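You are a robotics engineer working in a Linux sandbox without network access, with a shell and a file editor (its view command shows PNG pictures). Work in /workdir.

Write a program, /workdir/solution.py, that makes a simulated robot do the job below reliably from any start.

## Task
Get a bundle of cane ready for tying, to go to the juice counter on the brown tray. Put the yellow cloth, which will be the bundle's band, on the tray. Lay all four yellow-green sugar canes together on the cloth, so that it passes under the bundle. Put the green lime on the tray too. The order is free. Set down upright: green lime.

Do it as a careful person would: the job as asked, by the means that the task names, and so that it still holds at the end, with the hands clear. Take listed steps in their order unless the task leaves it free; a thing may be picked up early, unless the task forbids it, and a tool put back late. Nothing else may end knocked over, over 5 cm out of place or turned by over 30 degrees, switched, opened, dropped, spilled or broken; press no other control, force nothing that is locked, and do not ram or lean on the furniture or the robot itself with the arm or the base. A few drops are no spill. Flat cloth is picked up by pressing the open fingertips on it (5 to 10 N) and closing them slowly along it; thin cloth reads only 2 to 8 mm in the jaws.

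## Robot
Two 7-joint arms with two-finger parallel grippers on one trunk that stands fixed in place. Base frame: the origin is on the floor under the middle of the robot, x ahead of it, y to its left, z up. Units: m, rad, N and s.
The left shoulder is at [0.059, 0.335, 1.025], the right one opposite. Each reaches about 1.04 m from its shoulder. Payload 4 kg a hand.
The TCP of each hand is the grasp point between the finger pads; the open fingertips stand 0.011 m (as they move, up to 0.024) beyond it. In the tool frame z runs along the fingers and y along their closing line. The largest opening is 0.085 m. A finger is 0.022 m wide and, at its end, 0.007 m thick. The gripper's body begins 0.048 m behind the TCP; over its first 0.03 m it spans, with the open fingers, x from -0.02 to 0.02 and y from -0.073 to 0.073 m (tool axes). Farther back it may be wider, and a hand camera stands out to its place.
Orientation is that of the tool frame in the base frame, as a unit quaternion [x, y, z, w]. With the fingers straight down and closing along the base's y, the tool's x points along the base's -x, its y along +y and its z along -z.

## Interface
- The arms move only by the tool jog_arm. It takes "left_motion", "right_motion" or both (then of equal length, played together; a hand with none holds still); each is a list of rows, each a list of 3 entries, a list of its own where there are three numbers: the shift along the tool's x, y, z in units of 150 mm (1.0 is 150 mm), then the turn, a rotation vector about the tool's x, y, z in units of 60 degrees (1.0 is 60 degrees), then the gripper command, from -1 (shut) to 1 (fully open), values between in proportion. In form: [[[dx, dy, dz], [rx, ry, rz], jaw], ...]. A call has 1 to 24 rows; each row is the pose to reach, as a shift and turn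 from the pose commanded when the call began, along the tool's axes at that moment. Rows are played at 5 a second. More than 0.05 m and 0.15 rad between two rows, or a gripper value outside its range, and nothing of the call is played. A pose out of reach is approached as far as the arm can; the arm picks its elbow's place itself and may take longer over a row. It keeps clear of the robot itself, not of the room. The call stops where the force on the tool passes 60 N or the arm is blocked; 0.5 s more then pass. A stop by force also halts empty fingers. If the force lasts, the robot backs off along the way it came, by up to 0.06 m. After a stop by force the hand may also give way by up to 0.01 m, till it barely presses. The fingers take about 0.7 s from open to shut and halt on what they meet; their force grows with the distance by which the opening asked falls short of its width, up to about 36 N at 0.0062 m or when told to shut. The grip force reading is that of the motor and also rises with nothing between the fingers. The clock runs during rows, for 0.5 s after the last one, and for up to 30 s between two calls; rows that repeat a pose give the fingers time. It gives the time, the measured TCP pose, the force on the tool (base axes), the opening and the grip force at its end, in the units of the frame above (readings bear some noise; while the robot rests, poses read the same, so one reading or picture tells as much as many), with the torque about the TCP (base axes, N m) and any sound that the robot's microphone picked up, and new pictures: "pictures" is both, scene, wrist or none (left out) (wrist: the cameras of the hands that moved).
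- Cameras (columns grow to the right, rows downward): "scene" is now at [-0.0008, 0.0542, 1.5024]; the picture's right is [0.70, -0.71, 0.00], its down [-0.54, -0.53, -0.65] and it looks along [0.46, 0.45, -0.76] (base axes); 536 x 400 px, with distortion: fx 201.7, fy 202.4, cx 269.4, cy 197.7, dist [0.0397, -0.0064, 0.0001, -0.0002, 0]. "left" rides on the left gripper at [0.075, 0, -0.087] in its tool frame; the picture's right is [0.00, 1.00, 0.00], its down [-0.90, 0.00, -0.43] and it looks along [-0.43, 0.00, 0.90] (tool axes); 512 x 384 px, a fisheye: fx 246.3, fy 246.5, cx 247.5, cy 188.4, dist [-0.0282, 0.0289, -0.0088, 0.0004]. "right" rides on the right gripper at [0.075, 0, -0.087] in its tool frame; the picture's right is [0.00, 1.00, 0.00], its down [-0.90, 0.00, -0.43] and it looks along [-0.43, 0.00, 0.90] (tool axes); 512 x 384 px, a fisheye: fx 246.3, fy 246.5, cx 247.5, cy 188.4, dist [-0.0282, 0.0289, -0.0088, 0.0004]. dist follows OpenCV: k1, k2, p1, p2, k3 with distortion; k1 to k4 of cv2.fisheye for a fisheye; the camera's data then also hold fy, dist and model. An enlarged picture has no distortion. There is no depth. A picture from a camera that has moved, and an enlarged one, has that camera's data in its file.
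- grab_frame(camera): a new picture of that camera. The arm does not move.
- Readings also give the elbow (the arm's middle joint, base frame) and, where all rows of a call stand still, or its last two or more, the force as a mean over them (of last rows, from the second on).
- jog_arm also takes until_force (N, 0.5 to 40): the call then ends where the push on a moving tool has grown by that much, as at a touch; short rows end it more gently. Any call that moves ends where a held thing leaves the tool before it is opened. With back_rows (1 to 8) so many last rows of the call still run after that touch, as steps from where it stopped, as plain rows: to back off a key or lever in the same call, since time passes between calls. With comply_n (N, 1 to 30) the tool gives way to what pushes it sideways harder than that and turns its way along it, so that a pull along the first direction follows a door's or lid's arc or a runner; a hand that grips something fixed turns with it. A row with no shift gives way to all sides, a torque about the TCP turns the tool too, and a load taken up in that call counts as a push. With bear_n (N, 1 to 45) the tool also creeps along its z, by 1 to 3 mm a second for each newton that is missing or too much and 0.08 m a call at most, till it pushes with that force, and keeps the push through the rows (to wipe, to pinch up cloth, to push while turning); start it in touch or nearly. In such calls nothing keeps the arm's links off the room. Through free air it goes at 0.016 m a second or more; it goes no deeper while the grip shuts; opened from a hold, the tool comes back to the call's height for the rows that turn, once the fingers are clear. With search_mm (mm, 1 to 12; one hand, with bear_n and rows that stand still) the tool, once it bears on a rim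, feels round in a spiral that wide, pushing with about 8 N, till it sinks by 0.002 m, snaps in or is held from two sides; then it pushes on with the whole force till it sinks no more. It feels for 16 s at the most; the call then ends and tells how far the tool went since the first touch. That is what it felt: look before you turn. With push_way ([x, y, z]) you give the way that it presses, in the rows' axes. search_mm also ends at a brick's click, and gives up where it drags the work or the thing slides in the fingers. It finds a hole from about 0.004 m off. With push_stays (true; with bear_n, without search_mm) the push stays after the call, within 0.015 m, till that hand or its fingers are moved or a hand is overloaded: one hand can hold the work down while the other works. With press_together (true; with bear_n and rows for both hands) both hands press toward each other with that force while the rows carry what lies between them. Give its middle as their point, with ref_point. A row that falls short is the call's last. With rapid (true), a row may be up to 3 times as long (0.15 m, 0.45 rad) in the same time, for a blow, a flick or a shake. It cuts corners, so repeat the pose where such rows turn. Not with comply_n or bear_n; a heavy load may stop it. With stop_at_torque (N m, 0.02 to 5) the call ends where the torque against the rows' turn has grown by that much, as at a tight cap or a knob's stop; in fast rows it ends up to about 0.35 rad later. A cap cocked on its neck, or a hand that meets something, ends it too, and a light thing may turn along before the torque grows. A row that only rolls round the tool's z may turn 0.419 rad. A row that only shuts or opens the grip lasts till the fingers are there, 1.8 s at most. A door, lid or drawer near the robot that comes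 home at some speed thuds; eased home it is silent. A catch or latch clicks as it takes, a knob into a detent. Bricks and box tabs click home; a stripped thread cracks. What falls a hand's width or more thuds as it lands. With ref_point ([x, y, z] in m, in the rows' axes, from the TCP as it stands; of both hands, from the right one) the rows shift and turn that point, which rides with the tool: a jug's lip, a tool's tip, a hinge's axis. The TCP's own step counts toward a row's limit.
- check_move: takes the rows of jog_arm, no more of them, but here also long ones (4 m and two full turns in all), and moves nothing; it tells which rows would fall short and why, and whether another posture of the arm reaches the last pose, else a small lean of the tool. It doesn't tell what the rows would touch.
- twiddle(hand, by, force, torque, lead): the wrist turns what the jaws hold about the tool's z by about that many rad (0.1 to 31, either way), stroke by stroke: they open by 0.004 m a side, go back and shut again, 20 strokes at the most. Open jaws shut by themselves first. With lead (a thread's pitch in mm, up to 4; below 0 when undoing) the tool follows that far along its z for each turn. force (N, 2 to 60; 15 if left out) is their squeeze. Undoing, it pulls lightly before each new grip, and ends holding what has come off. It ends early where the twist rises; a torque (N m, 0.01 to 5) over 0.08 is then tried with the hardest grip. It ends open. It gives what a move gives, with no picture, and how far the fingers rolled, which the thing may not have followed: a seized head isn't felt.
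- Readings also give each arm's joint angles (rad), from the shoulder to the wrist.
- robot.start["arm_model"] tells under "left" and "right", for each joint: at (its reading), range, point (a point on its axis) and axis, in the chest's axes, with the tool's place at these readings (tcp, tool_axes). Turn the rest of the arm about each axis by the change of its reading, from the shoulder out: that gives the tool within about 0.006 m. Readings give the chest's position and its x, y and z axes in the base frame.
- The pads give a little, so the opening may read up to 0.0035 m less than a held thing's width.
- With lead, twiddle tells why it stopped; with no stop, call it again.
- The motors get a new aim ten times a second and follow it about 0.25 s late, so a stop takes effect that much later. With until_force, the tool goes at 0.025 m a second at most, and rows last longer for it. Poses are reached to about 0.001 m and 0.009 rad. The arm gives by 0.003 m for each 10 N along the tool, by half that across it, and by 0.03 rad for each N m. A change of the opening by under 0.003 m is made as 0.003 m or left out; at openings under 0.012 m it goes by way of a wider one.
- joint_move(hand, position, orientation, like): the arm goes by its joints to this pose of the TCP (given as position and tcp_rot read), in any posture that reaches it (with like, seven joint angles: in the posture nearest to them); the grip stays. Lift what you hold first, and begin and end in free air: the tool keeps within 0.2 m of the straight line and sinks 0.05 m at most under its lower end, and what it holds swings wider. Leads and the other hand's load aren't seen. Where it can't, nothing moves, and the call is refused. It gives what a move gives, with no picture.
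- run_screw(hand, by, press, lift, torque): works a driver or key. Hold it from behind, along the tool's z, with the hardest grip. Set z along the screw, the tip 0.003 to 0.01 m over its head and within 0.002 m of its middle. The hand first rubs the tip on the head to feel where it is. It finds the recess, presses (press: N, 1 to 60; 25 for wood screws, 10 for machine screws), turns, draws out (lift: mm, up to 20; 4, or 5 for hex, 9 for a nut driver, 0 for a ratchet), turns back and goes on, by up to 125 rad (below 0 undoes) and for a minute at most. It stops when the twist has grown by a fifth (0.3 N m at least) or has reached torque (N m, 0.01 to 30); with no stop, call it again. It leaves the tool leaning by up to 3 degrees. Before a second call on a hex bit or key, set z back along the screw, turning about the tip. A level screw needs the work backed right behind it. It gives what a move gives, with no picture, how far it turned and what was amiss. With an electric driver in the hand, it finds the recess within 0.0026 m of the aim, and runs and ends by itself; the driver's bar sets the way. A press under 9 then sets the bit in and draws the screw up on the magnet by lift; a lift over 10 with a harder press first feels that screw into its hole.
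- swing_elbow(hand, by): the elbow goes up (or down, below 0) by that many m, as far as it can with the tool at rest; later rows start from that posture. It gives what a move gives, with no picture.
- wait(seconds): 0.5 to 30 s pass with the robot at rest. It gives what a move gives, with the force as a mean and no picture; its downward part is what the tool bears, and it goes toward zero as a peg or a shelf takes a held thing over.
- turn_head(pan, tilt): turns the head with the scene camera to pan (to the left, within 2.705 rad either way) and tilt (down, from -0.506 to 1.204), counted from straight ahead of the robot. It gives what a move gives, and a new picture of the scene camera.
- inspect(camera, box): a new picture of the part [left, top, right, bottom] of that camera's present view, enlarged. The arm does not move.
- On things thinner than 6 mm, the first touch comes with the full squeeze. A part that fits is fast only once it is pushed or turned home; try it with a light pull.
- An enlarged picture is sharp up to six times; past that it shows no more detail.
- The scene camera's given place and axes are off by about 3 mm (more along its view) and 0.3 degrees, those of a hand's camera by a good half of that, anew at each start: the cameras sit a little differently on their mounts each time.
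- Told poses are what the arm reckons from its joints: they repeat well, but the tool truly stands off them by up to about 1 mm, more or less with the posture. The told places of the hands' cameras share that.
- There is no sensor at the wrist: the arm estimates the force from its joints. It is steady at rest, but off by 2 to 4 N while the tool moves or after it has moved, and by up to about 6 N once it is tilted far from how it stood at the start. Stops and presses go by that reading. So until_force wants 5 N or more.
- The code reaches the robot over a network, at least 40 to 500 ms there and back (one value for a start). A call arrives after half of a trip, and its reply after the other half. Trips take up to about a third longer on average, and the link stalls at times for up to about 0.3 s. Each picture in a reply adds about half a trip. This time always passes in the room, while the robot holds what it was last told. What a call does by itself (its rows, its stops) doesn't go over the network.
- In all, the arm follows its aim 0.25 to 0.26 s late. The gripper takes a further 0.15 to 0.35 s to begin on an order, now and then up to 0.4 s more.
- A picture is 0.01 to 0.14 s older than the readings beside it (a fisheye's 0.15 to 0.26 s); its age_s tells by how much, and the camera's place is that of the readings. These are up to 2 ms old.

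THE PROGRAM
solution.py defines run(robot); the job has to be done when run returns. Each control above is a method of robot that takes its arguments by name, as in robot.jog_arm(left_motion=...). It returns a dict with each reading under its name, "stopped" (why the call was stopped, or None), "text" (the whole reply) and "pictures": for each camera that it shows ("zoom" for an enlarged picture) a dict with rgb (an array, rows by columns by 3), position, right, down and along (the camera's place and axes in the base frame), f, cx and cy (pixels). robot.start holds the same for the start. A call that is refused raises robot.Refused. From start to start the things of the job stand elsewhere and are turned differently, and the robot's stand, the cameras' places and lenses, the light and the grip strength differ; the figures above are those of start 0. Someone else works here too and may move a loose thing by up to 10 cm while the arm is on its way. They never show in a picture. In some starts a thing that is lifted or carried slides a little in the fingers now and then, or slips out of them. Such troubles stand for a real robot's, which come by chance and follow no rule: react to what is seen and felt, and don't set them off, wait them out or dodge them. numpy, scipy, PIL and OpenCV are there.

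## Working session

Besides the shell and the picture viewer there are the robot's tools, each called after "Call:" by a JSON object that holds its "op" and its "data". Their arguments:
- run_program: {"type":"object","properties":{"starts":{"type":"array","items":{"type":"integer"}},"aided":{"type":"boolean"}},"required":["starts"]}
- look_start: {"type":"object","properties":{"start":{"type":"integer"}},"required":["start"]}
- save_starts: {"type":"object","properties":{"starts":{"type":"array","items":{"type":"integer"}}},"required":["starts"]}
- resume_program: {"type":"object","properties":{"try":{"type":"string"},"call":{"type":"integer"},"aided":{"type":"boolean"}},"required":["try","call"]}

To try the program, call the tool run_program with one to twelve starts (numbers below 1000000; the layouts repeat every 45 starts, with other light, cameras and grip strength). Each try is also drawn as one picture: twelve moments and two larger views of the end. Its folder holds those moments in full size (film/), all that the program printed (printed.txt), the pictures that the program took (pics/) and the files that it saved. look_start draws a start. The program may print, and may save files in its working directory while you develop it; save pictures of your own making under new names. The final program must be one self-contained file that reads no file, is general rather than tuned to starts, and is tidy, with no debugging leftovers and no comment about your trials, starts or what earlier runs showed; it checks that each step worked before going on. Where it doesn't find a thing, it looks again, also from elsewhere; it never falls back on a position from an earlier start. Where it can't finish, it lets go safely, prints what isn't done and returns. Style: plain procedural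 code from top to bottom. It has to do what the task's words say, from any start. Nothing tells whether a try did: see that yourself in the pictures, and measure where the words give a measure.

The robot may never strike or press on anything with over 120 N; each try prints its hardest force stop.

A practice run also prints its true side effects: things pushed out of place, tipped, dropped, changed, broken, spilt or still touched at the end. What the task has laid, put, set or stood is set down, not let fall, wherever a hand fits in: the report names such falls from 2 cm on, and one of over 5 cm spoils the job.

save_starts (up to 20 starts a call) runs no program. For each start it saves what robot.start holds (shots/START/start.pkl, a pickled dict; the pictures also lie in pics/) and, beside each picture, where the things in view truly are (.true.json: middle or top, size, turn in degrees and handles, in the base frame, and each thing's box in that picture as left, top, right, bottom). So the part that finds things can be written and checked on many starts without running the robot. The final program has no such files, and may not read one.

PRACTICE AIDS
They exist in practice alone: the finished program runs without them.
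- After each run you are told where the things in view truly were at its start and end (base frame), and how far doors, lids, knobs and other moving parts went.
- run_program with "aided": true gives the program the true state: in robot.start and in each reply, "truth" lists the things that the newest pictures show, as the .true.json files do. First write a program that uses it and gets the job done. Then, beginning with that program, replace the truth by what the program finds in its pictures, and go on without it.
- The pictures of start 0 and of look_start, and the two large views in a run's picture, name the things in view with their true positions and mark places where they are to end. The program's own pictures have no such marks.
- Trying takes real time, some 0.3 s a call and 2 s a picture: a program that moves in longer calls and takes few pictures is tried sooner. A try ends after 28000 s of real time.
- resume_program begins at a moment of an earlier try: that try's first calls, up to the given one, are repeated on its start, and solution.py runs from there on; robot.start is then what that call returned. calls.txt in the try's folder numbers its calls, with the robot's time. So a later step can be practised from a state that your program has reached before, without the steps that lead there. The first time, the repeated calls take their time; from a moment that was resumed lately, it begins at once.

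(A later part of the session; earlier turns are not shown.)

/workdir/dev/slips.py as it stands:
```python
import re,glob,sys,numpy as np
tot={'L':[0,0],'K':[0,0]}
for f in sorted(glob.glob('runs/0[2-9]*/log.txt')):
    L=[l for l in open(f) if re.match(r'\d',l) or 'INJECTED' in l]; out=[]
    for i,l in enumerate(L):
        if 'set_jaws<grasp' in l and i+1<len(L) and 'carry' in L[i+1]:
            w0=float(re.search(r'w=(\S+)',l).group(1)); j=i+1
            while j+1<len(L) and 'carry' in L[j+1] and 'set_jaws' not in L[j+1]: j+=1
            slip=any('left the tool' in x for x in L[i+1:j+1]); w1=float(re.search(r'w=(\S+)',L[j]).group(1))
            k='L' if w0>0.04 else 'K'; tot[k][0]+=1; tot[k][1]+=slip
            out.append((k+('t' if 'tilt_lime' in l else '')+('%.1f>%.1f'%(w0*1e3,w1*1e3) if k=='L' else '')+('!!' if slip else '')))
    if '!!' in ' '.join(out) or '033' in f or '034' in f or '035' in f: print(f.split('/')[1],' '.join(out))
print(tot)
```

Call:
{"op": "run_program", "data": {"starts": [227,225,228,231,233,235,239,270,272,284], "aided": true}}

```text
start 227: the program ran to its end; ended at 535 s after 192 calls; force stops 0; side effects: none; picture: runs/037_start227/film.png
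truly, at the start (base frame, m): yellow wiping cloth middle [0.598, -0.176, 0.901], its own corners [[0.6, -0.017, 0.901], [0.442, -0.167, 0.902], [0.593, -0.327, 0.901], [0.751, -0.177, 0.902]], 100% lying open; tray1 top [0.873, 0.134, 0.904], turned 47.0 degrees; sugar cane middle [0.559, -0.361, 0.914], turned -135.0 degrees; sugar cane middle [0.513, -0.407, 0.914], turned -135.0 degrees; sugar cane middle [0.467, -0.453, 0.914], turned -135.0 degrees; sugar cane middle [0.424, -0.495, 0.914], turned -135.0 degrees; green lime middle [0.805, -0.544, 0.926], turned 12.0 degrees; sanitiser dispenser button middle [0.713, -0.572, 1.345], slid to -0.0 (shut 0.0, open 0.004)
truly, at the end (base frame, m): yellow wiping cloth middle [0.945, 0.138, 0.905], its own corners [[0.938, 0.288, 0.905], [0.804, 0.159, 0.906], [0.949, -0.003, 0.905], [1.082, 0.125, 0.905]], 88% lying open; tray1 top [0.903, 0.15, 0.904], turned 46.0 degrees; sugar cane middle [0.977, 0.172, 0.919], turned -137.0 degrees; sugar cane middle [0.958, 0.15, 0.919], turned -137.0 degrees; sugar cane middle [0.939, 0.129, 0.919], turned -137.0 degrees; sugar cane middle [0.919, 0.107, 0.919], turned -137.0 degrees; green lime middle [0.852, 0.302, 0.93], turned -155.0 degrees; sanitiser dispenser button middle [0.713, -0.572, 1.345], slid to -0.0 (shut 0.0, open 0.004)
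truly, parts that move: sanitiser dispenser button slides from 0 (shut) to 4 (open) mm: -0 at the start, -0 to -0 on the way, -0 at the end; kitchen scale tare button slides from 0 (shut) to 2 (open) mm: -0 at the start, -0 to -0 on the way, -0 at the end; vegetable bench top drawer slides from 0 (shut) to 432 (open) mm: 0 at the start, 0 to 0 on the way, 0 at the end; spray bottle trigger turns from 0 (shut) to 20 (open) degrees: -0 at the start, -0 to -0 on the way, -0 at the end; salad spinner crank turns from 0 (shut) to 360 (open) degrees: 0 at the start, 0 to 0 on the way, 0 at the end; salad spinner basket turns from 0 (shut) to 360 (open) degrees: 0 at the start, 0 to 0 on the way, 0 at the end; vegetable bench middle drawer slides from 0 (shut) to 432 (open) mm: 0 at the start, 0 to 0 on the way, 0 at the end
LEAN 0 toward 5, tray, truly 0
LEAN 0 toward 15, counter, truly 0
LEAN 76 toward 160, counter, truly 76
stopped in row 6 (right hand): the held thing left the tool; the commanded pose is now the measured one; looking again
LEAN 76 toward 235, tray, truly 76
the lime lies tipped; standing it up
LEAN 76 toward 210, counter, truly 76
LEAN 0 toward 10, counter, truly 0
LEAN 0 toward 5, tray, truly 0
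done

start 225: the program ran to its end; ended at 585 s after 192 calls; force stops 0; side effects: none; picture: runs/037_start225/film.png
truly, at the start (base frame, m): yellow wiping cloth middle [0.459, 0.456, 0.901], its own corners [[0.3, 0.459, 0.901], [0.45, 0.301, 0.902], [0.61, 0.452, 0.901], [0.46, 0.61, 0.902]], 100% lying open; tray1 top [0.226, 0.707, 0.904], turned -135.0 degrees; sugar cane middle [0.643, 0.417, 0.914], turned -45.0 degrees; sugar cane middle [0.689, 0.371, 0.914], turned -45.0 degrees; sugar cane middle [0.735, 0.325, 0.914], turned -45.0 degrees; sugar cane middle [0.778, 0.283, 0.914], turned -45.0 degrees; green lime middle [0.82, 0.568, 0.926], turned 142.0 degrees; serving tray middle [0.226, 0.707, 0.909], turned -135.0 degrees
truly, at the end (base frame, m): yellow wiping cloth middle [0.267, 0.668, 0.905], its own corners [[0.117, 0.652, 0.905], [0.252, 0.525, 0.906], [0.408, 0.68, 0.905], [0.269, 0.809, 0.906]], 89% lying open; tray1 top [0.226, 0.707, 0.904], turned -135.0 degrees; sugar cane middle [0.237, 0.699, 0.919], turned -45.0 degrees; sugar cane middle [0.258, 0.679, 0.919], turned -45.0 degrees; sugar cane middle [0.278, 0.658, 0.919], turned -45.0 degrees; sugar cane middle [0.3, 0.64, 0.919], turned -45.0 degrees; green lime middle [0.169, 0.828, 0.93], turned 116.0 degrees; serving tray middle [0.226, 0.707, 0.909], turned -135.0 degrees; kitchen scale tare button middle [0.427, 0.802, 0.919], slid to -0.0 (shut 0.0, open 0.002); washed lettuce middle [-0.095, 0.937, 0.93], turned -64.0 degrees; kitchen scale middle [0.449, 0.902, 0.909], turned -45.0 degrees; side plate middle [-0.095, 0.937, 0.91], turned 72.0 degrees; vegetable bench top drawer middle [0.223, 0.718, 0.717], slid to 0.0 (shut 0.0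, open 0.432); salad spinner crank middle [0.231, 1.105, 0.938], turned to 0.0 degrees (shut 0.0, open 360.0)
truly, parts that move: kitchen scale tare button slides from 0 (shut) to 2 (open) mm: -0 at the start, -0 to -0 on the way, -0 at the end; vegetable bench top drawer slides from 0 (shut) to 432 (open) mm: 0 at the start, 0 to 0 on the way, 0 at the end; salad spinner crank turns from 0 (shut) to 360 (open) degrees: 0 at the start, 0 to 0 on the way, 0 at the end; spray bottle trigger turns from 0 (shut) to 20 (open) degrees: -0 at the start, -0 to -0 on the way, -0 at the end; sanitiser dispenser button slides from 0 (shut) to 4 (open) mm: -0 at the start, -0 to -0 on the way, -0 at the end; salad spinner basket turns from 0 (shut) to 360 (open) degrees: 0 at the start, 0 to 0 on the way, 0 at the end; salad spinner lid turns from 0 (shut) to 85 (open) degrees: -0 at the start, -0 to -0 on the way, -0 at the end
stopped in row 21 (left hand): the held thing left the tool; the commanded pose is now the measured one; looking again
the lime is not where it was; looking again
LEAN 76 toward 190, tray, truly 76
LEAN 76 toward 75, counter, truly 76
LEAN 110 toward 170, counter, truly 110
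TIPPED ON PURPOSE
LEAN 76 toward 115, tray, truly 76
the lime lies tipped; standing it up
LEAN 76 toward 5, counter, truly 76
LEAN 0 toward 10, counter, truly 0
LEAN 0 toward 5, tray, truly 0
done

start 228: the program ran to its end; ended at 668 s after 260 calls; force stops 0; side effects: none; picture: runs/037_start228/film.png
truly, at the start (base frame, m): yellow wiping cloth middle [0.697, -0.002, 0.901], its own corners [[0.586, 0.113, 0.901], [0.581, -0.105, 0.902], [0.801, -0.112, 0.901], [0.806, 0.106, 0.902]], 100% lying open; tray1 top [0.71, 0.34, 0.904], turned -180.0 degrees; sugar cane middle [0.8, -0.16, 0.914], turned -90.0 degrees; sugar cane middle [0.8, -0.225, 0.914], turned -90.0 degrees; sugar cane middle [0.8, -0.29, 0.914], turned -90.0 degrees; sugar cane middle [0.8, -0.35, 0.914], turned -90.0 degrees; green lime middle [0.95, 0.126, 0.926], turned 107.0 degrees; serving tray middle [0.71, 0.34, 0.909], turned -180.0 degrees
truly, at the end (base frame, m): yellow wiping cloth middle [0.712, 0.275, 0.905], its own corners [[0.598, 0.371, 0.905], [0.601, 0.186, 0.906], [0.82, 0.187, 0.905], [0.813, 0.37, 0.905]], 87% lying open; tray1 top [0.71, 0.34, 0.904], turned 180.0 degrees; sugar cane middle [0.712, 0.322, 0.92], turned -89.0 degrees; sugar cane middle [0.715, 0.293, 0.919], turned -89.0 degrees; sugar cane middle [0.713, 0.263, 0.919], turned -89.0 degrees; sugar cane middle [0.714, 0.235, 0.919], turned -89.0 degrees; green lime middle [0.753, 0.467, 0.93], turned 15.0 degrees; washed lettuce middle [0.645, 0.73, 0.93], turned -109.0 degrees; side plate middle [0.645, 0.73, 0.91], turned 27.0 degrees; serving tray middle [0.71, 0.34, 0.909], turned 180.0 degrees
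truly, parts that move: kitchen scale tare button slides from 0 (shut) to 2 (open) mm: -0 at the start, -0 to -0 on the way, -0 at the end; vegetable bench top drawer slides from 0 (shut) to 432 (open) mm: 0 at the start, 0 to 0 on the way, 0 at the end; salad spinner crank turns from 0 (shut) to 360 (open) degrees: 0 at the start, 0 to 0 on the way, 0 at the end; spray bottle trigger turns from 0 (shut) to 20 (open) degrees: -0 at the start, -0 to -0 on the way, -0 at the end; salad spinner basket turns from 0 (shut) to 360 (open) degrees: 0 at the start, 0 to 0 on the way, 0 at the end; salad spinner lid turns from 0 (shut) to 85 (open) degrees: -0 at the start, -0 to -0 on the way, -0 at the end; sanitiser dispenser button slides from 0 (shut) to 4 (open) mm: -0 at the start, -0 to -0 on the way, -0 at the end
LEAN 0 toward 40, tray, truly 0
LEAN 0 toward 15, counter, truly 0
LEAN 76 toward 245, counter, truly 76
TIPPED ON PURPOSE
LEAN 76 toward 190, tray, truly 76
the lime lies tipped; standing it up
LEAN 76 toward 265, counter, truly 76
LEAN 0 toward 20, counter, truly 0
LEAN 76 toward 195, tray, truly 0
the lime lies tipped; standing it up
LEAN 0 toward 25, counter, truly 0
LEAN 0 toward 40, tray, truly 0
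done

start 231: the program ran to its end; ended at 607 s after 203 calls; force stops 0; side effects: none; picture: runs/037_start231/film.png
truly, at the start (base frame, m): yellow wiping cloth middle [0.647, -0.002, 0.901], its own corners [[0.536, 0.113, 0.901], [0.531, -0.105, 0.902], [0.751, -0.112, 0.901], [0.756, 0.106, 0.902]], 100% lying open; tray1 top [0.654, 0.361, 0.904], turned -173.0 degrees; sugar cane middle [0.75, -0.16, 0.914], turned -90.0 degrees; sugar cane middle [0.75, -0.225, 0.914], turned -90.0 degrees; sugar cane middle [0.75, -0.29, 0.914], turned -90.0 degrees; sugar cane middle [0.75, -0.35, 0.914], turned -90.0 degrees; green lime middle [0.872, -0.075, 0.926], turned -132.0 degrees
truly, at the end (base frame, m): yellow wiping cloth middle [0.665, 0.296, 0.905], its own corners [[0.54, 0.376, 0.905], [0.565, 0.194, 0.906], [0.783, 0.221, 0.905], [0.753, 0.402, 0.905]], 87% lying open; tray1 top [0.654, 0.361, 0.904], turned -173.0 degrees; sugar cane middle [0.66, 0.342, 0.919], turned -82.0 degrees; sugar cane middle [0.662, 0.313, 0.919], turned -82.0 degrees; sugar cane middle [0.667, 0.284, 0.92], turned -83.0 degrees; sugar cane middle [0.67, 0.255, 0.919], turned -83.0 degrees; green lime middle [0.682, 0.491, 0.93], turned 126.0 degrees; washed lettuce middle [0.595, 0.73, 0.93], turned -109.0 degrees; side plate middle [0.595, 0.73, 0.91], turned 27.0 degrees; serving tray middle [0.654, 0.361, 0.909], turned -173.0 degrees
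truly, parts that move: kitchen scale tare button slides from 0 (shut) to 2 (open) mm: -0 at the start, -0 to -0 on the way, -0 at the end; vegetable bench top drawer slides from 0 (shut) to 432 (open) mm: 0 at the start, 0 to 0 on the way, 0 at the end; spray bottle trigger turns from 0 (shut) to 20 (open) degrees: -0 at the start, -0 to -0 on the way, -0 at the end; salad spinner crank turns from 0 (shut) to 360 (open) degrees: 0 at the start, 0 to 0 on the way, 0 at the end; sanitiser dispenser button slides from 0 (shut) to 4 (open) mm: -0 at the start, -0 to -0 on the way, -0 at the end; salad spinner basket turns from 0 (shut) to 360 (open) degrees: 0 at the start, 0 to 0 on the way, 0 at the end; salad spinner lid turns from 0 (shut) to 85 (open) degrees: -0 at the start, -0 to -0 on the way, -0 at the end
stopped in row 9 (left hand): the held thing left the tool; the commanded pose is now the measured one; looking again
LEAN 110 toward 255, tray, truly 110
LEAN 110 toward 150, counter, truly 110
TIPPED ON PURPOSE
LEAN 46 toward 135, tray, truly 46
the lime lies tipped; standing it up
LEAN 46 toward 40, counter, truly 46
LEAN 0 toward 10, counter, truly 0
LEAN 0 toward 15, tray, truly 0
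done

start 233: the program ran to its end; ended at 345 s after 129 calls; force stops 0; side effects: none; picture: runs/037_start233/film.png
truly, at the start (base frame, m): yellow wiping cloth middle [0.668, -0.176, 0.901], its own corners [[0.671, -0.017, 0.901], [0.513, -0.167, 0.902], [0.664, -0.327, 0.901], [0.822, -0.177, 0.902]], 100% lying open; tray1 top [0.87, 0.073, 0.904], turned 136.0 degrees; sugar cane middle [0.629, -0.361, 0.914], turned -135.0 degrees; sugar cane middle [0.583, -0.407, 0.914], turned -135.0 degrees; sugar cane middle [0.537, -0.453, 0.914], turned -135.0 degrees; sugar cane middle [0.495, -0.495, 0.914], turned -135.0 degrees; green lime middle [0.846, -0.542, 0.926], turned 12.0 degrees; sanitiser dispenser button middle [0.784, -0.572, 1.345], slid to -0.0 (shut 0.0, open 0.004)
truly, at the end (base frame, m): yellow wiping cloth middle [0.822, 0.023, 0.905], its own corners [[0.812, 0.172, 0.905], [0.68, 0.043, 0.906], [0.825, -0.12, 0.905], [0.966, 0.018, 0.905]], 91% lying open; tray1 top [0.87, 0.073, 0.904], turned 136.0 degrees; sugar cane middle [0.853, 0.052, 0.919], turned -134.0 degrees; sugar cane middle [0.833, 0.032, 0.919], turned -134.0 degrees; sugar cane middle [0.813, 0.01, 0.919], turned -135.0 degrees; sugar cane middle [0.792, -0.011, 0.92], turned -134.0 degrees; green lime middle [1.012, 0.137, 0.93], turned 115.0 degrees
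truly, parts that move: sanitiser dispenser button slides from 0 (shut) to 4 (open) mm: -0 at the start, -0 to -0 on the way, -0 at the end; kitchen scale tare button slides from 0 (shut) to 2 (open) mm: -0 at the start, -0 to -0 on the way, -0 at the end; vegetable bench top drawer slides from 0 (shut) to 432 (open) mm: 0 at the start, 0 to 0 on the way, 0 at the end; salad spinner crank turns from 0 (shut) to 360 (open) degrees: 0 at the start, 0 to 0 on the way, 0 at the end; spray bottle trigger turns from 0 (shut) to 20 (open) degrees: -0 at the start, -0 to -0 on the way, -0 at the end
the lime does not lie still; looking again
LEAN 0 toward 5, tray, truly 0
done

start 235: the program ran to its end; ended at 600 s after 222 calls; force stops 0; side effects: none; picture: runs/037_start235/film.png
truly, at the start (base frame, m): yellow wiping cloth middle [0.647, -0.002, 0.901], its own corners [[0.536, 0.112, 0.901], [0.531, -0.106, 0.902], [0.751, -0.112, 0.901], [0.756, 0.106, 0.902]], 100% lying open; tray1 top [0.615, 0.354, 0.904], turned -2.0 degrees; sugar cane middle [0.75, -0.16, 0.914], turned -90.0 degrees; sugar cane middle [0.75, -0.225, 0.914], turned -90.0 degrees; sugar cane middle [0.75, -0.29, 0.914], turned -90.0 degrees; sugar cane middle [0.75, -0.35, 0.914], turned -90.0 degrees; green lime middle [0.981, -0.167, 0.926], turned -40.0 degrees
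truly, at the end (base frame, m): yellow wiping cloth middle [0.614, 0.3, 0.906], its own corners [[0.507, 0.4, 0.905], [0.497, 0.219, 0.906], [0.716, 0.201, 0.905], [0.72, 0.386, 0.906]], 87% lying open; tray1 top [0.615, 0.354, 0.904], turned -2.0 degrees; sugar cane middle [0.616, 0.344, 0.919], turned -92.0 degrees; sugar cane middle [0.613, 0.314, 0.919], turned -92.0 degrees; sugar cane middle [0.615, 0.285, 0.919], turned -92.0 degrees; sugar cane middle [0.616, 0.256, 0.919], turned -92.0 degrees; green lime middle [0.666, 0.479, 0.93], turned 23.0 degrees; washed lettuce middle [0.595, 0.73, 0.93], turned -109.0 degrees; side plate middle [0.595, 0.73, 0.91], turned 27.0 degrees; serving tray middle [0.615, 0.354, 0.909], turned -2.0 degrees
truly, parts that move: kitchen scale tare button slides from 0 (shut) to 2 (open) mm: -0 at the start, -0 to -0 on the way, -0 at the end; vegetable bench top drawer slides from 0 (shut) to 432 (open) mm: 0 at the start, 0 to 0 on the way, 0 at the end; spray bottle trigger turns from 0 (shut) to 20 (open) degrees: -0 at the start, -0 to -0 on the way, -0 at the end; salad spinner crank turns from 0 (shut) to 360 (open) degrees: 0 at the start, 0 to 0 on the way, 0 at the end; sanitiser dispenser button slides from 0 (shut) to 4 (open) mm: -0 at the start, -0 to -0 on the way, -0 at the end; salad spinner basket turns from 0 (shut) to 360 (open) degrees: 0 at the start, 0 to 0 on the way, 0 at the end; salad spinner lid turns from 0 (shut) to 85 (open) degrees: -0 at the start, -0 to -0 on the way, -0 at the end; vegetable bench door turns from 0 (shut) to 95 (open) degrees: 0 at the start, 0 to 0 on the way, 0 at the end
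the right arm keeps its posture: it found no way there; nothing moved
LEAN 0 toward 20, tray, truly 0
LEAN 0 toward 20, counter, truly 0
LEAN 110 toward 260, counter, truly 110
TIPPED ON PURPOSE
LEAN 76 toward 195, tray, truly 76
the lime lies tipped; standing it up
LEAN 76 toward 105, counter, truly 76
LEAN 0 toward 40, counter, truly 0
LEAN 0 toward 5, tray, truly 0
done

start 239: the program ran to its end; ended at 561 s after 204 calls; force stops 0; side effects: none; picture: runs/037_start239/film.png
truly, at the start (base frame, m): yellow wiping cloth middle [0.598, -0.176, 0.901], its own corners [[0.6, -0.017, 0.901], [0.442, -0.167, 0.902], [0.593, -0.327, 0.901], [0.751, -0.177, 0.902]], 100% lying open; tray1 top [0.842, 0.046, 0.904], turned -43.0 degrees; sugar cane middle [0.559, -0.361, 0.914], turned -135.0 degrees; sugar cane middle [0.513, -0.407, 0.914], turned -135.0 degrees; sugar cane middle [0.467, -0.453, 0.914], turned -135.0 degrees; sugar cane middle [0.424, -0.495, 0.914], turned -135.0 degrees; green lime middle [0.827, -0.527, 0.926], turned 127.0 degrees
truly, at the end (base frame, m): yellow wiping cloth middle [0.799, -0.007, 0.905], its own corners [[0.777, 0.14, 0.905], [0.654, -0.001, 0.906], [0.817, -0.148, 0.905], [0.941, -0.005, 0.905]], 89% lying open; tray1 top [0.842, 0.046, 0.904], turned -43.0 degrees; sugar cane middle [0.824, 0.026, 0.919], turned -133.0 degrees; sugar cane middle [0.804, 0.005, 0.919], turned -133.0 degrees; sugar cane middle [0.784, -0.016, 0.919], turned -133.0 degrees; sugar cane middle [0.766, -0.039, 0.919], turned -133.0 degrees; green lime middle [0.9, 0.16, 0.93], turned 15.0 degrees; sanitiser dispenser button middle [0.713, -0.572, 1.345], slid to -0.0 (shut 0.0, open 0.004)
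truly, parts that move: sanitiser dispenser button slides from 0 (shut) to 4 (open) mm: -0 at the start, -0 to -0 on the way, -0 at the end; kitchen scale tare button slides from 0 (shut) to 2 (open) mm: -0 at the start, -0 to -0 on the way, -0 at the end; vegetable bench top drawer slides from 0 (shut) to 432 (open) mm: 0 at the start, 0 to 0 on the way, 0 at the end; spray bottle trigger turns from 0 (shut) to 20 (open) degrees: -0 at the start, -0 to -0 on the way, -0 at the end; salad spinner crank turns from 0 (shut) to 360 (open) degrees: 0 at the start, 0 to 0 on the way, 0 at the end
the lime is not where it was; looking again
LEAN 0 toward 10, tray, truly 0
LEAN 0 toward 0, counter, truly 0
LEAN 110 toward 135, counter, truly 110
TIPPED ON PURPOSE
LEAN 76 toward 40, tray, truly 76
the lime lies tipped; standing it up
LEAN 76 toward 350, counter, truly 76
LEAN 0 toward 5, counter, truly 0
LEAN 0 toward 0, tray, truly 0
done

start 270: the program ran to its end; ended at 557 s after 198 calls; force stops 0; side effects: none; picture: runs/037_start270/film.png
truly, at the start (base frame, m): yellow wiping cloth middle [0.459, 0.456, 0.901], its own corners [[0.3, 0.459, 0.901], [0.45, 0.301, 0.902], [0.61, 0.452, 0.901], [0.46, 0.61, 0.902]], 100% lying open; tray1 top [0.226, 0.707, 0.904], turned -135.0 degrees; sugar cane middle [0.643, 0.417, 0.914], turned -45.0 degrees; sugar cane middle [0.689, 0.371, 0.914], turned -45.0 degrees; sugar cane middle [0.735, 0.325, 0.914], turned -45.0 degrees; sugar cane middle [0.778, 0.283, 0.914], turned -45.0 degrees; green lime middle [0.819, 0.568, 0.926], turned 142.0 degrees; serving tray middle [0.226, 0.707, 0.909], turned -135.0 degrees; kitchen scale tare button middle [0.427, 0.802, 0.919], slid to -0.0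 (shut 0.0, open 0.002)
truly, at the end (base frame, m): yellow wiping cloth middle [0.271, 0.664, 0.905], its own corners [[0.122, 0.649, 0.905], [0.254, 0.523, 0.906], [0.414, 0.673, 0.905], [0.275, 0.805, 0.906]], 90% lying open; tray1 top [0.226, 0.707, 0.904], turned -135.0 degrees; sugar cane middle [0.239, 0.695, 0.919], turned -46.0 degrees; sugar cane middle [0.26, 0.675, 0.919], turned -46.0 degrees; sugar cane middle [0.281, 0.655, 0.919], turned -46.0 degrees; sugar cane middle [0.302, 0.636, 0.919], turned -46.0 degrees; green lime middle [0.168, 0.827, 0.93], turned 22.0 degrees; serving tray middle [0.226, 0.707, 0.909], turned -135.0 degrees; kitchen scale tare button middle [0.427, 0.802, 0.919], slid to -0.0 (shut 0.0, open 0.002); kitchen scale middle [0.449, 0.902, 0.909], turned -45.0 degrees; vegetable bench top drawer middle [0.223, 0.718, 0.717], slid to 0.0 (shut 0.0, open 0.432); washed lettuce middle [-0.096, 0.937, 0.93], turned -64.0 degrees; side plate middle [-0.096, 0.937, 0.91], turned 72.0 degrees; salad spinner crank middle [0.231, 1.105, 0.938], turned to 0.0 degrees (shut 0.0, open 360.0)
truly, parts that move: kitchen scale tare button slides from 0 (shut) to 2 (open) mm: -0 at the start, -0 to -0 on the way, -0 at the end; vegetable bench top drawer slides from 0 (shut) to 432 (open) mm: 0 at the start, 0 to 0 on the way, 0 at the end; salad spinner crank turns from 0 (shut) to 360 (open) degrees: 0 at the start, 0 to 0 on the way, 0 at the end; spray bottle trigger turns from 0 (shut) to 20 (open) degrees: -0 at the start, -0 to -0 on the way, -0 at the end; sanitiser dispenser button slides from 0 (shut) to 4 (open) mm: -0 at the start, -0 to -0 on the way, -0 at the end; salad spinner basket turns from 0 (shut) to 360 (open) degrees: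 0 at the start, 0 to 0 on the way, 0 at the end; salad spinner lid turns from 0 (shut) to 85 (open) degrees: -0 at the start, -0 to -0 on the way, -0 at the end
LEAN 0 toward 25, tray, truly 0
LEAN 0 toward 15, counter, truly 0
LEAN 76 toward 210, counter, truly 76
TIPPED ON PURPOSE
the left arm has wound up; looking again
LEAN 110 toward 0, tray, truly 110
the lime lies tipped; standing it up
LEAN 110 toward 255, counter, truly 110
LEAN 76 toward 55, counter, truly 76
LEAN 0 toward 5, counter, truly 0
LEAN 0 toward 0, tray, truly 0
done

start 272: the program ran to its end; ended at 552 s after 192 calls; force stops 0; side effects: none; picture: runs/037_start272/film.png
truly, at the start (base frame, m): yellow wiping cloth middle [0.598, -0.176, 0.901], its own corners [[0.6, -0.017, 0.901], [0.442, -0.167, 0.902], [0.593, -0.327, 0.901], [0.751, -0.177, 0.902]], 100% lying open; tray1 top [0.873, 0.134, 0.904], turned 47.0 degrees; sugar cane middle [0.559, -0.361, 0.914], turned -135.0 degrees; sugar cane middle [0.513, -0.407, 0.914], turned -135.0 degrees; sugar cane middle [0.467, -0.453, 0.914], turned -135.0 degrees; sugar cane middle [0.424, -0.495, 0.914], turned -135.0 degrees; green lime middle [0.805, -0.544, 0.926], turned 12.0 degrees
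truly, at the end (base frame, m): yellow wiping cloth middle [0.942, 0.132, 0.905], its own corners [[0.928, 0.28, 0.905], [0.804, 0.154, 0.906], [0.95, -0.01, 0.905], [1.077, 0.123, 0.905]], 86% lying open; tray1 top [0.894, 0.144, 0.904], turned 46.0 degrees; sugar cane middle [0.911, 0.1, 0.919], turned -136.0 degrees; sugar cane middle [0.97, 0.166, 0.919], turned -136.0 degrees; sugar cane middle [0.95, 0.144, 0.919], turned -136.0 degrees; sugar cane middle [0.93, 0.122, 0.919], turned -136.0 degrees; green lime middle [0.842, 0.294, 0.93], turned -70.0 degrees; sanitiser dispenser button middle [0.713, -0.572, 1.345], slid to -0.0 (shut 0.0, open 0.004)
truly, parts that move: sanitiser dispenser button slides from 0 (shut) to 4 (open) mm: -0 at the start, -0 to -0 on the way, -0 at the end; kitchen scale tare button slides from 0 (shut) to 2 (open) mm: -0 at the start, -0 to -0 on the way, -0 at the end; vegetable bench top drawer slides from 0 (shut) to 432 (open) mm: 0 at the start, 0 to 0 on the way, 0 at the end; spray bottle trigger turns from 0 (shut) to 20 (open) degrees: -0 at the start, -0 to -0 on the way, -0 at the end; salad spinner crank turns from 0 (shut) to 360 (open) degrees: 0 at the start, 0 to 0 on the way, 0 at the end; salad spinner basket turns from 0 (shut) to 360 (open) degrees: 0 at the start, 0 to 0 on the way, 0 at the end
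LEAN 0 toward 0, tray, truly 0
LEAN 0 toward 10, counter, truly 0
TIPPED ON PURPOSE
LEAN 110 toward 190, tray, truly 110
the lime lies tipped; standing it up
LEAN 110 toward 165, counter, truly 110
LEAN 76 toward 325, counter, truly 76
LEAN 0 toward 10, counter, truly 0
LEAN 0 toward 40, tray, truly 0
done

start 284: the program ran to its end; ended at 541 s after 190 calls; force stops 0; side effects: none; picture: runs/037_start284/film.png
truly, at the start (base frame, m): yellow wiping cloth middle [0.598, -0.176, 0.901], its own corners [[0.6, -0.017, 0.901], [0.442, -0.167, 0.902], [0.593, -0.327, 0.901], [0.751, -0.177, 0.902]], 100% lying open; tray1 top [0.842, 0.046, 0.904], turned -43.0 degrees; sugar cane middle [0.559, -0.361, 0.914], turned -135.0 degrees; sugar cane middle [0.513, -0.407, 0.914], turned -135.0 degrees; sugar cane middle [0.467, -0.453, 0.914], turned -135.0 degrees; sugar cane middle [0.424, -0.495, 0.914], turned -135.0 degrees; green lime middle [0.827, -0.527, 0.926], turned 127.0 degrees; sanitiser dispenser button middle [0.713, -0.572, 1.345], slid to -0.0 (shut 0.0, open 0.004)
truly, at the end (base frame, m): yellow wiping cloth middle [0.801, -0.016, 0.905], its own corners [[0.804, 0.129, 0.905], [0.662, 0.026, 0.906], [0.784, -0.157, 0.905], [0.943, -0.04, 0.907]], 90% lying open; tray1 top [0.842, 0.046, 0.904], turned -43.0 degrees; sugar cane middle [0.824, 0.026, 0.919], turned -134.0 degrees; sugar cane middle [0.805, 0.004, 0.92], turned -134.0 degrees; sugar cane middle [0.787, -0.018, 0.919], turned -134.0 degrees; sugar cane middle [0.768, -0.039, 0.919], turned -134.0 degrees; green lime middle [0.902, 0.163, 0.93], turned 151.0 degrees; sanitiser dispenser button middle [0.713, -0.572, 1.345], slid to -0.0 (shut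 0.0, open 0.004)
truly, parts that move: sanitiser dispenser button slides from 0 (shut) to 4 (open) mm: -0 at the start, -0 to -0 on the way, -0 at the end; kitchen scale tare button slides from 0 (shut) to 2 (open) mm: -0 at the start, -0 to -0 on the way, -0 at the end; vegetable bench top drawer slides from 0 (shut) to 432 (open) mm: 0 at the start, 0 to 0 on the way, 0 at the end; spray bottle trigger turns from 0 (shut) to 20 (open) degrees: -0 at the start, -0 to -0 on the way, -0 at the end; salad spinner crank turns from 0 (shut) to 360 (open) degrees: 0 at the start, 0 to 0 on the way, 0 at the end
LEAN 0 toward 10, tray, truly 0
LEAN 0 toward 0, counter, truly 0
TIPPED ON PURPOSE
LEAN 76 toward 175, tray, truly 76
the lime lies tipped; standing it up
LEAN 76 toward 115, counter, truly 76
LEAN 0 toward 10, counter, truly 0
LEAN 0 toward 0, tray, truly 0
done
```

```bash
cd /workdir; for s in 227 272; do echo == $s; grep -v "# lead" runs/037_start$s/log.txt | sed -n '20,62p' | grep -v "found_again" | sed 's/ L (0.*//' | cut -c1-170; done
```

```text
== 227
   # look_at_tray T (0.873 0.134 -43|0.91 0.00) C (0.666 -0.099 69|0.97 0.03) area 0.97
12 35.2 look<place_cloth l p=[0.621, -0.057, 1.093] w=0.0852 F=[0.1, -0.3, -0.1] q=[0.5, 0.6, -0.1, 1.0, -0.0, 1.1, 0.2] 
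13 37.4 look<lift_corner l p=[0.726, -0.002, 0.983] w=0.0852 F=[-0.1, -0.4, 1.0] q=[0.2, 0.7, -0.3, 1.3, -0.2, 0.4, 0.5] 
14 39.5 press_on<lift_corner l p=[0.764, -0.039, 0.961] w=0.0201 F=[0.6, 0.5, 2.2] q=[0.3, 0.8, -0.3, 1.2, -0.1, 0.5, 0.5] 
15 42.2 feel_to<press_on l p=[0.765, -0.04, 0.926] w=0.0201 F=[-0.7, -0.2, 2.7] q=[0.2, 0.9, -0.3, 1.2, -0.1, 0.4, 0.5] row 10 (left hand): TOUCH 
16 48.8 lift_corner<place_cloth l p=[0.771, -0.044, 0.926] w=0.0015 F=[0.1, 0.9, 7.5] q=[0.3, 0.9, -0.3, 1.2, -0.1, 0.4, 0.5] 
17 52.8 lift_corner<place_cloth l p=[0.873, 0.042, 0.934] w=0.0015 F=[-0.3, 0.7, 0.3] q=[0.1, 1.1, -0.3, 0.7, -0.1, 0.7, 0.7] 
18 54.0 set_jaws<lift_corner<place_cloth l p=[0.873, 0.042, 0.934] w=0.0348 F=[-0.3, 0.8, 0.3] q=[0.1, 1.1, -0.3, 0.7, -0.1, 0.7, 0.7] 
19 56.6 look_at_tray<g l p=[0.796, 0.205, 1.121] w=0.0852 F=[0.0, -0.7, 0.5] q=[-0.1, 0.8, -0.3, 0.6, -0.1, 1.3, 0.7] 
   @ C[0.791, -0.03, 0.906] yNone tNone 0.99
   # look_at_tray T (0.875 0.135 -42|0.77 0.00) C (0.792 -0.028 80|0.92 0.07) area 0.93
20 59.2 look<place_cloth l p=[0.742, 0.016, 1.094] w=0.0852 F=[0.8, -1.6, 1.7] q=[0.3, 0.8, -0.2, 0.6, -0.0, 1.3, 0.3] 
21 61.8 press_on<slide l p=[0.753, 0.072, 0.965] w=0.0000 F=[0.5, 0.1, 1.1] q=[0.5, 0.7, 0.1, 1.5, 0.1, 0.2, -0.2] 
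22 64.5 feel_to<press_on l p=[0.753, 0.07, 0.93] w=0.0000 F=[-0.6, -1.4, -0.2] q=[0.5, 0.7, 0.1, 1.5, 0.1, 0.2, -0.2] row 10 (left hand): TOUCH 
23 67.5 slide<place_cloth l p=[0.947, 0.178, 0.929] w=0.0000 F=[-1.2, -0.9, 1.7] q=[0.1, 1.1, -0.2, 0.6, 0.1, 0.6, 0.1] 
24 70.2 look_at_tray<g l p=[0.797, 0.205, 1.12] w=0.0849 F=[-0.8, -0.3, 0.1] q=[-0.1, 0.8, -0.4, 0.6, -0.0, 1.3, 0.6] 
   @ C[0.831, 0.007, 0.906] yNone tNone 1.0 T[0.9, 0.149, 0.904] y47.0 tNone 
   # look_at_tray T (0.900 0.150 -43|0.73 0.00) C (0.830 0.009 64|0.94 0.06) area 0.96
25 72.5 look<place_cloth l p=[0.774, 0.062, 1.09] w=0.0849 F=[-0.1, -0.6, 0.9] q=[0.2, 0.8, -0.3, 0.6, 0.0, 1.2, 0.4] 
26 75.1 press_on<slide l p=[0.821, 0.099, 0.964] w=0.0000 F=[1.3, -1.0, -0.1] q=[0.4, 0.8, 0.1, 1.3, 0.1, 0.2, -0.2] 
27 77.7 feel_to<press_on l p=[0.821, 0.097, 0.929] w=0.0000 F=[0.5, -0.5, 1.4] q=[0.4, 0.8, 0.1, 1.4, 0.1, 0.1, -0.2] row 10 (left hand): TOUCH 
28 80.8 slide<place_cloth l p=[0.971, 0.189, 0.928] w=0.0000 F=[0.2, -0.7, 2.1] q=[0.1, 1.2, -0.2, 0.6, 0.1, 0.5, 0.1] 
29 83.4 look_at_tray<g l p=[0.819, 0.225, 1.119] w=0.0852 F=[-1.6, -1.3, 0.7] q=[-0.1, 0.9, -0.5, 0.5, 0.0, 1.3, 0.7] 
   @ C[0.848, 0.037, 0.906] yNone tNone 1.0
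   # look_at_tray T (0.900 0.150 -43|0.66 0.00) C (0.848 0.039 51|0.94 0.06) area 0.95
30 86.3 press_on<slide l p=[0.859, 0.121, 0.965] w=0.0000 F=[0.9, -1.3, 0.0] q=[0.3, 0.8, 0.0, 1.2, 0.1, 0.3, -0.1] 
31 88.8 feel_to<press_on l p=[0.86, 0.122, 0.929] w=0.0000 F=[-0.2, -0.6, 1.9] q=[0.3, 0.9, 0.1, 1.2, 0.1, 0.2, -0.1] row 9 (left hand): TOUCH p
32 91.8 slide<place_cloth l p=[0.972, 0.189, 0.928] w=0.0000 F=[0.0, -0.8, 0.2] q=[0.1, 1.1, -0.1, 0.6, 0.1, 0.5, 0.1] 
33 94.5 look_at_tray<g l p=[0.819, 0.226, 1.12] w=0.0852 F=[-0.3, -1.0, 1.1] q=[-0.1, 0.9, -0.4, 0.5, -0.1, 1.3, 0.7] 
   @ C[0.877, 0.071, 0.907] yNone tNone 1.0 T[0.903, 0.15, 0.904] y47.0 tNone 
   # look_at_tray T (0.904 0.151 -44|0.59 0.00) C (0.879 0.072 41|0.96 0.04) area 0.98
34 97.3 press_on<slide l p=[0.873, 0.075, 0.955] w=0.0852 F=[-0.3, -1.5, 1.1] q=[0.2, 1.0, -0.1, 0.9, 0.1, 0.6, 0.0] 
35 100.1 feel_to<press_on l p=[0.873, 0.075, 0.921] w=0.0852 F=[0.8, 0.2, 2.0] q=[0.2, 1.0, -0.1, 0.9, 0.1, 0.5, 0.0] row 10 (left hand): TOUCH 
36 103.1 slide<place_cloth l p=[0.926, 0.126, 0.921] w=0.0852 F=[-0.3, -0.6, 3.0] q=[0.2, 1.1, -0.1, 0.6, 0.1, 0.7, 0.0] 
37 105.7 look_at_tray<g l p=[0.818, 0.232, 1.116] w=0.0852 F=[0.8, 0.7, 0.0] q=[-0.2, 0.9, -0.4, 0.6, -0.1, 1.2, 0.7] 
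   @ C[0.929, 0.122, 0.905] yNone tNone 1.0
   # look_at_tray T (0.902 0.149 -43|0.54 0.00) C (0.927 0.122 44|0.98 0.02) area 1.0
   # plan_carry right h=-0.97 t=0.56 s=1.3 room=0.016 (0.779 -0.120 0|0.00 0.00)
   # plan_carry left h=-0.78 t=0.92 s=0.9 room=0.163 (0.971 0.164 -43|0.00 0.00)
== 272
   @ C[0.665, -0.103, 0.901] yNone tNone 1.0
   # look_at_tray T (0.873 0.130 -43|0.91 0.00) C (0.666 -0.102 70|0.97 0.03) area 0.97
13 40.8 look<place_cloth l p=[0.622, -0.061, 1.094] w=0.0852 F=[-1.0, -2.5, 0.7] q=[0.8, 0.6, 0.4, 1.0, -0.4, 1.2, 0.4] 
14 42.9 look<lift_corner l p=[0.724, -0.003, 0.983] w=0.0852 F=[-0.2, -2.6, 1.5] q=[0.4, 0.7, 0.1, 1.4, -0.8, 0.5, 1.0] 
15 45.1 press_on<lift_corner l p=[0.761, -0.04, 0.96] w=0.0204 F=[1.2, -1.7, -0.1] q=[0.5, 0.8, 0.1, 1.2, -0.7, 0.5, 0.9] 
16 47.6 feel_to<press_on l p=[0.762, -0.041, 0.927] w=0.0204 F=[1.1, -1.6, 2.4] q=[0.4, 0.8, 0.1, 1.2, -0.8, 0.5, 1.0] row 9 (left hand): TOUCH p
17 54.3 lift_corner<place_cloth l p=[0.769, -0.045, 0.926] w=0.0016 F=[-1.1, -0.6, 7.6] q=[0.5, 0.9, 0.1, 1.2, -0.8, 0.5, 0.9] 
18 58.3 lift_corner<place_cloth l p=[0.873, 0.04, 0.933] w=0.0016 F=[0.0, -2.0, 0.5] q=[0.3, 1.1, 0.2, 0.7, -0.7, 0.8, 0.9] 
19 59.8 set_jaws<lift_corner<place_cloth l p=[0.873, 0.04, 0.934] w=0.0348 F=[0.2, -1.6, 0.4] q=[0.3, 1.1, 0.2, 0.7, -0.7, 0.8, 0.9] 
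20 62.4 look_at_tray<g l p=[0.797, 0.202, 1.122] w=0.0852 F=[-0.4, -2.5, 0.9] q=[0.1, 0.8, 0.3, 0.6, -0.6, 1.3, 0.8] 
   @ C[0.789, -0.03, 0.906] yNone tNone 0.99
   # look_at_tray T (0.874 0.132 -43|0.77 0.00) C (0.790 -0.031 79|0.92 0.07) area 0.93
21 65.1 look<place_cloth l p=[0.741, 0.013, 1.092] w=0.0852 F=[1.9, -1.4, 1.5] q=[0.5, 0.8, 0.4, 0.6, -0.5, 1.3, 0.5] 
22 67.7 press_on<slide l p=[0.752, 0.069, 0.965] w=0.0000 F=[0.1, -0.1, 0.3] q=[0.6, 0.7, 0.4, 1.5, -0.6, 0.3, 0.4] 
23 70.2 feel_to<press_on l p=[0.753, 0.068, 0.93] w=0.0000 F=[0.1, -0.5, 1.0] q=[0.6, 0.7, 0.3, 1.5, -0.6, 0.2, 0.4] row 9 (left hand): TOUCH p
24 73.3 slide<place_cloth l p=[0.942, 0.175, 0.932] w=0.0000 F=[1.3, -1.1, -0.1] q=[0.2, 1.1, 0.3, 0.7, -0.6, 0.6, 0.4] 
25 75.9 look_at_tray<g l p=[0.796, 0.202, 1.122] w=0.0852 F=[-0.2, -0.2, 1.2] q=[0.1, 0.8, 0.1, 0.6, -0.5, 1.3, 0.8] 
   @ C[0.828, 0.006, 0.906] yNone tNone 0.99 T[0.894, 0.144, 0.904] y46.0 tNone 
   # look_at_tray T (0.896 0.141 -43|0.72 0.00) C (0.829 0.005 61|0.94 0.06) area 0.95
26 78.4 look<place_cloth l p=[0.772, 0.058, 1.09] w=0.0852 F=[0.1, -1.6, 0.1] q=[0.3, 0.8, 0.2, 0.6, -0.5, 1.2, 0.6] 
27 81.0 press_on<slide l p=[0.824, 0.095, 0.964] w=0.0000 F=[1.6, 0.2, 2.0] q=[0.5, 0.8, 0.3, 1.3, -0.6, 0.3, 0.4] 
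28 83.8 feel_to<press_on l p=[0.824, 0.094, 0.929] w=0.0000 F=[2.5, -1.5, 1.6] q=[0.5, 0.8, 0.3, 1.4, -0.6, 0.1, 0.4] row 10 (left hand): TOUCH 
29 86.8 slide<place_cloth l p=[0.966, 0.181, 0.93] w=0.0000 F=[-0.1, -0.5, 2.6] q=[0.2, 1.1, 0.3, 0.7, -0.5, 0.5, 0.4] 
30 89.5 look_at_tray<g l p=[0.812, 0.216, 1.117] w=0.0852 F=[-0.9, -2.6, 1.0] q=[0.0, 0.8, 0.1, 0.6, -0.5, 1.3, 0.8] 
   @ C[0.901, 0.093, 0.905] yNone tNone 1.0
   # look_at_tray T (0.895 0.141 -43|0.54 0.00) C (0.900 0.090 30|0.98 0.02) area 1.0
31 92.3 press_on<slide l p=[0.894, 0.093, 0.956] w=0.0852 F=[0.6, -1.0, 0.0] q=[0.3, 1.0, 0.2, 0.7, -0.5, 0.8, 0.4] 
32 94.9 feel_to<press_on l p=[0.894, 0.093, 0.921] w=0.0852 F=[0.5, -2.2, 3.1] q=[0.3, 1.1, 0.2, 0.8, -0.5, 0.7, 0.4] row 10 (left hand): TOUCH 
33 98.0 slide<place_cloth l p=[0.919, 0.113, 0.92] w=0.0852 F=[0.6, -0.2, 5.8] q=[0.4, 1.1, 0.5, 0.6, -0.4, 0.7, 0.0] 
34 100.6 look_at_tray<g l p=[0.814, 0.219, 1.117] w=0.0852 F=[-0.7, -1.8, 1.1] q=[-0.0, 0.8, -0.0, 0.5, -0.4, 1.3, 0.8] 
   @ C[0.925, 0.115, 0.905] yNone tNone 1.0
   # look_at_tray T (0.894 0.141 -43|0.54 0.00) C (0.924 0.112 46|0.98 0.02) area 1.0
   # plan_carry right h=-0.88 t=1.04 s=0.8 room=0.024 (0.771 -0.122 0|0.00 0.00)
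   # plan_carry right h=-0.88 t=1.04 s=0.8 room=0.024 (0.771 -0.122 0|0.00 0.00)
35 106.5 bring<place_lime r p=[0.728, -0.449, 1.048] w=0.0852 F=[-0.6, 0.5, 0.5] q=[0.5, 0.6, 0.5, 1.5, 1.0, 0.6, -1.7] 
   # plan_carry right h=-0.98 t=0.58 s=1.3 room=0.015 (0.770 -0.123 0|0.00 0.00)
36 109.1 bring<place_lime r p=[0.794, -0.527, 0.989] w=0.0684 F=[-0.6, 0.5, 0.0] q=[-0.1, 0.9, 0.0, 0.8, 0.5, 1.1, -1.0] 
```

```bash
cd /workdir && diff dev/solution_026.py dev/solution_032.py | grep "^[<>]" | cut -c1-150 | head -120; python3 dev/slips.py | tail -12
```

```text
>         state["reading"] = robot.swing_elbow(hand=hand, by=0.3)
>     opening = np.clip(2 * (obstacle_distance(start, state["tray"]) - FINGER_THICKNESS), 0, opening)  # off the rim
<     """The cloth's corner on the side toward the tray, at its far end (1) or its near end (-1)."""
>     """The far (1) or near (-1) corner of the hem toward the tray, with the cloth square to it or aslant."""
<     return at_height(cloth["outline"][np.argmax(cloth["outline"] @ (aside + end * ahead)[:2])], cloth["at"][2])
>     bearing = end * np.pi / 4 - ENTRY_SKEW
>     outward = np.cos(bearing) * aside + np.sin(bearing) * ahead
>     return at_height(cloth["outline"][np.argmax(cloth["outline"] @ outward[:2])], cloth["at"][2])
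<         if (apart(cloth["at"], ready) > 0.025 or abs(slant) > 0.15) and state["line_ups"] < 2:
>         lined_up = apart(cloth["at"], ready) < 0.025 and abs(slant) < 0.15
>         if not lined_up and state["line_ups"] < 2 and not on_tray(cloth["at"], -0.03):
035_start228 L47.6>47.6 K K K K K K K K L48.8>48.8 Lt48.8>48.8 Lt50.4>50.4 L50.1>50.1 L46.4>46.0 L50.1>50.1 Lt46.0>46.0 L48.0>48.0 L52.0>52.0 L49.7>49.7 Lt46.0>46.0 L45.6>45.6 L49.7>49.7 L46.0>46.0 Lt46.0>46.0 L49.7>49.7 L46.0>46.0
035_start229 L48.4>48.4 K K K K K K K K L48.4>48.4 Lt48.8>48.8 Lt51.5>51.5 L49.5>49.5 L49.5>49.5 Lt46.0>46.0 L49.1>49.1
035_start231 L47.2>47.2 K K K K K K K K
035_start233 L48.4>48.4 L49.2>38.4!! L46.0>46.0 L50.4>50.4 K K K K K L50.0>50.0 Lt48.4>48.4 L49.2>49.2 L48.8>48.4 Lt46.4>46.4 L47.2>47.2 L47.6>35.2!! L51.6>51.6 L51.6>51.6 Lt52.0>52.0 Lt46.0>45.6 L46.0>37.2!! L46.4>46.4
035_start235 K K K L45.9>45.9 L46.9>46.9 K K K K K L48.8>48.8 Lt46.5>38.0!! L47.5>47.5 L46.5>45.9 L45.9>45.9
035_start239 K K K K K L48.9>48.0 L48.9>48.9 L46.8>46.8 Lt46.5>46.5 Lt50.4>50.4 L50.4>50.4 L50.1>50.1 Lt50.1>50.1 Lt46.5>45.9 Lt46.5>46.5 L45.9>45.9 L49.2>48.9 Lt49.5>49.5 Lt45.9>37.2!! L50.4>50.1 L48.9>48.9 Lt46.5>38.1!! L45.9>45.9
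035_start245 K K K K K K K L47.9>47.9 L46.5>46.5 L48.3>48.3 Lt48.3>48.3 Lt51.1>51.1 L50.0>50.0 L47.9>47.9 Lt45.8>45.8 L48.6>48.6
035_start254 L46.8>46.8 L45.6>45.6 K K K K K K K L48.7>48.7 Lt48.4>48.4 L45.6>45.6 L45.6>45.6 Lt45.9>45.9 Lt45.9>45.9 L48.4>48.4
037_start225 K K K K L47.9>38.4!! L50.3>49.6 L51.7>50.7 Lt51.7>51.7 Lt45.9>45.9 L49.6>49.6 L47.3>45.9 Lt45.9>45.9 L49.3>49.3
037_start227 K K K K L45.9>45.9 L46.8>45.9 L48.9>47.1 Lt49.2>49.2 Lt51.9>38.4!! L50.4>50.4 L51.6>51.3 Lt45.9>45.9 L46.8>46.8
037_start231 L46.7>35.5!! L49.6>49.6 K K K K K K K K L45.6>45.6 Lt45.6>45.6 L48.3>48.3 L48.8>48.8 Lt45.6>45.6 L45.6>45.6
{'L': [236, 11], 'K': [425, 0]}
```

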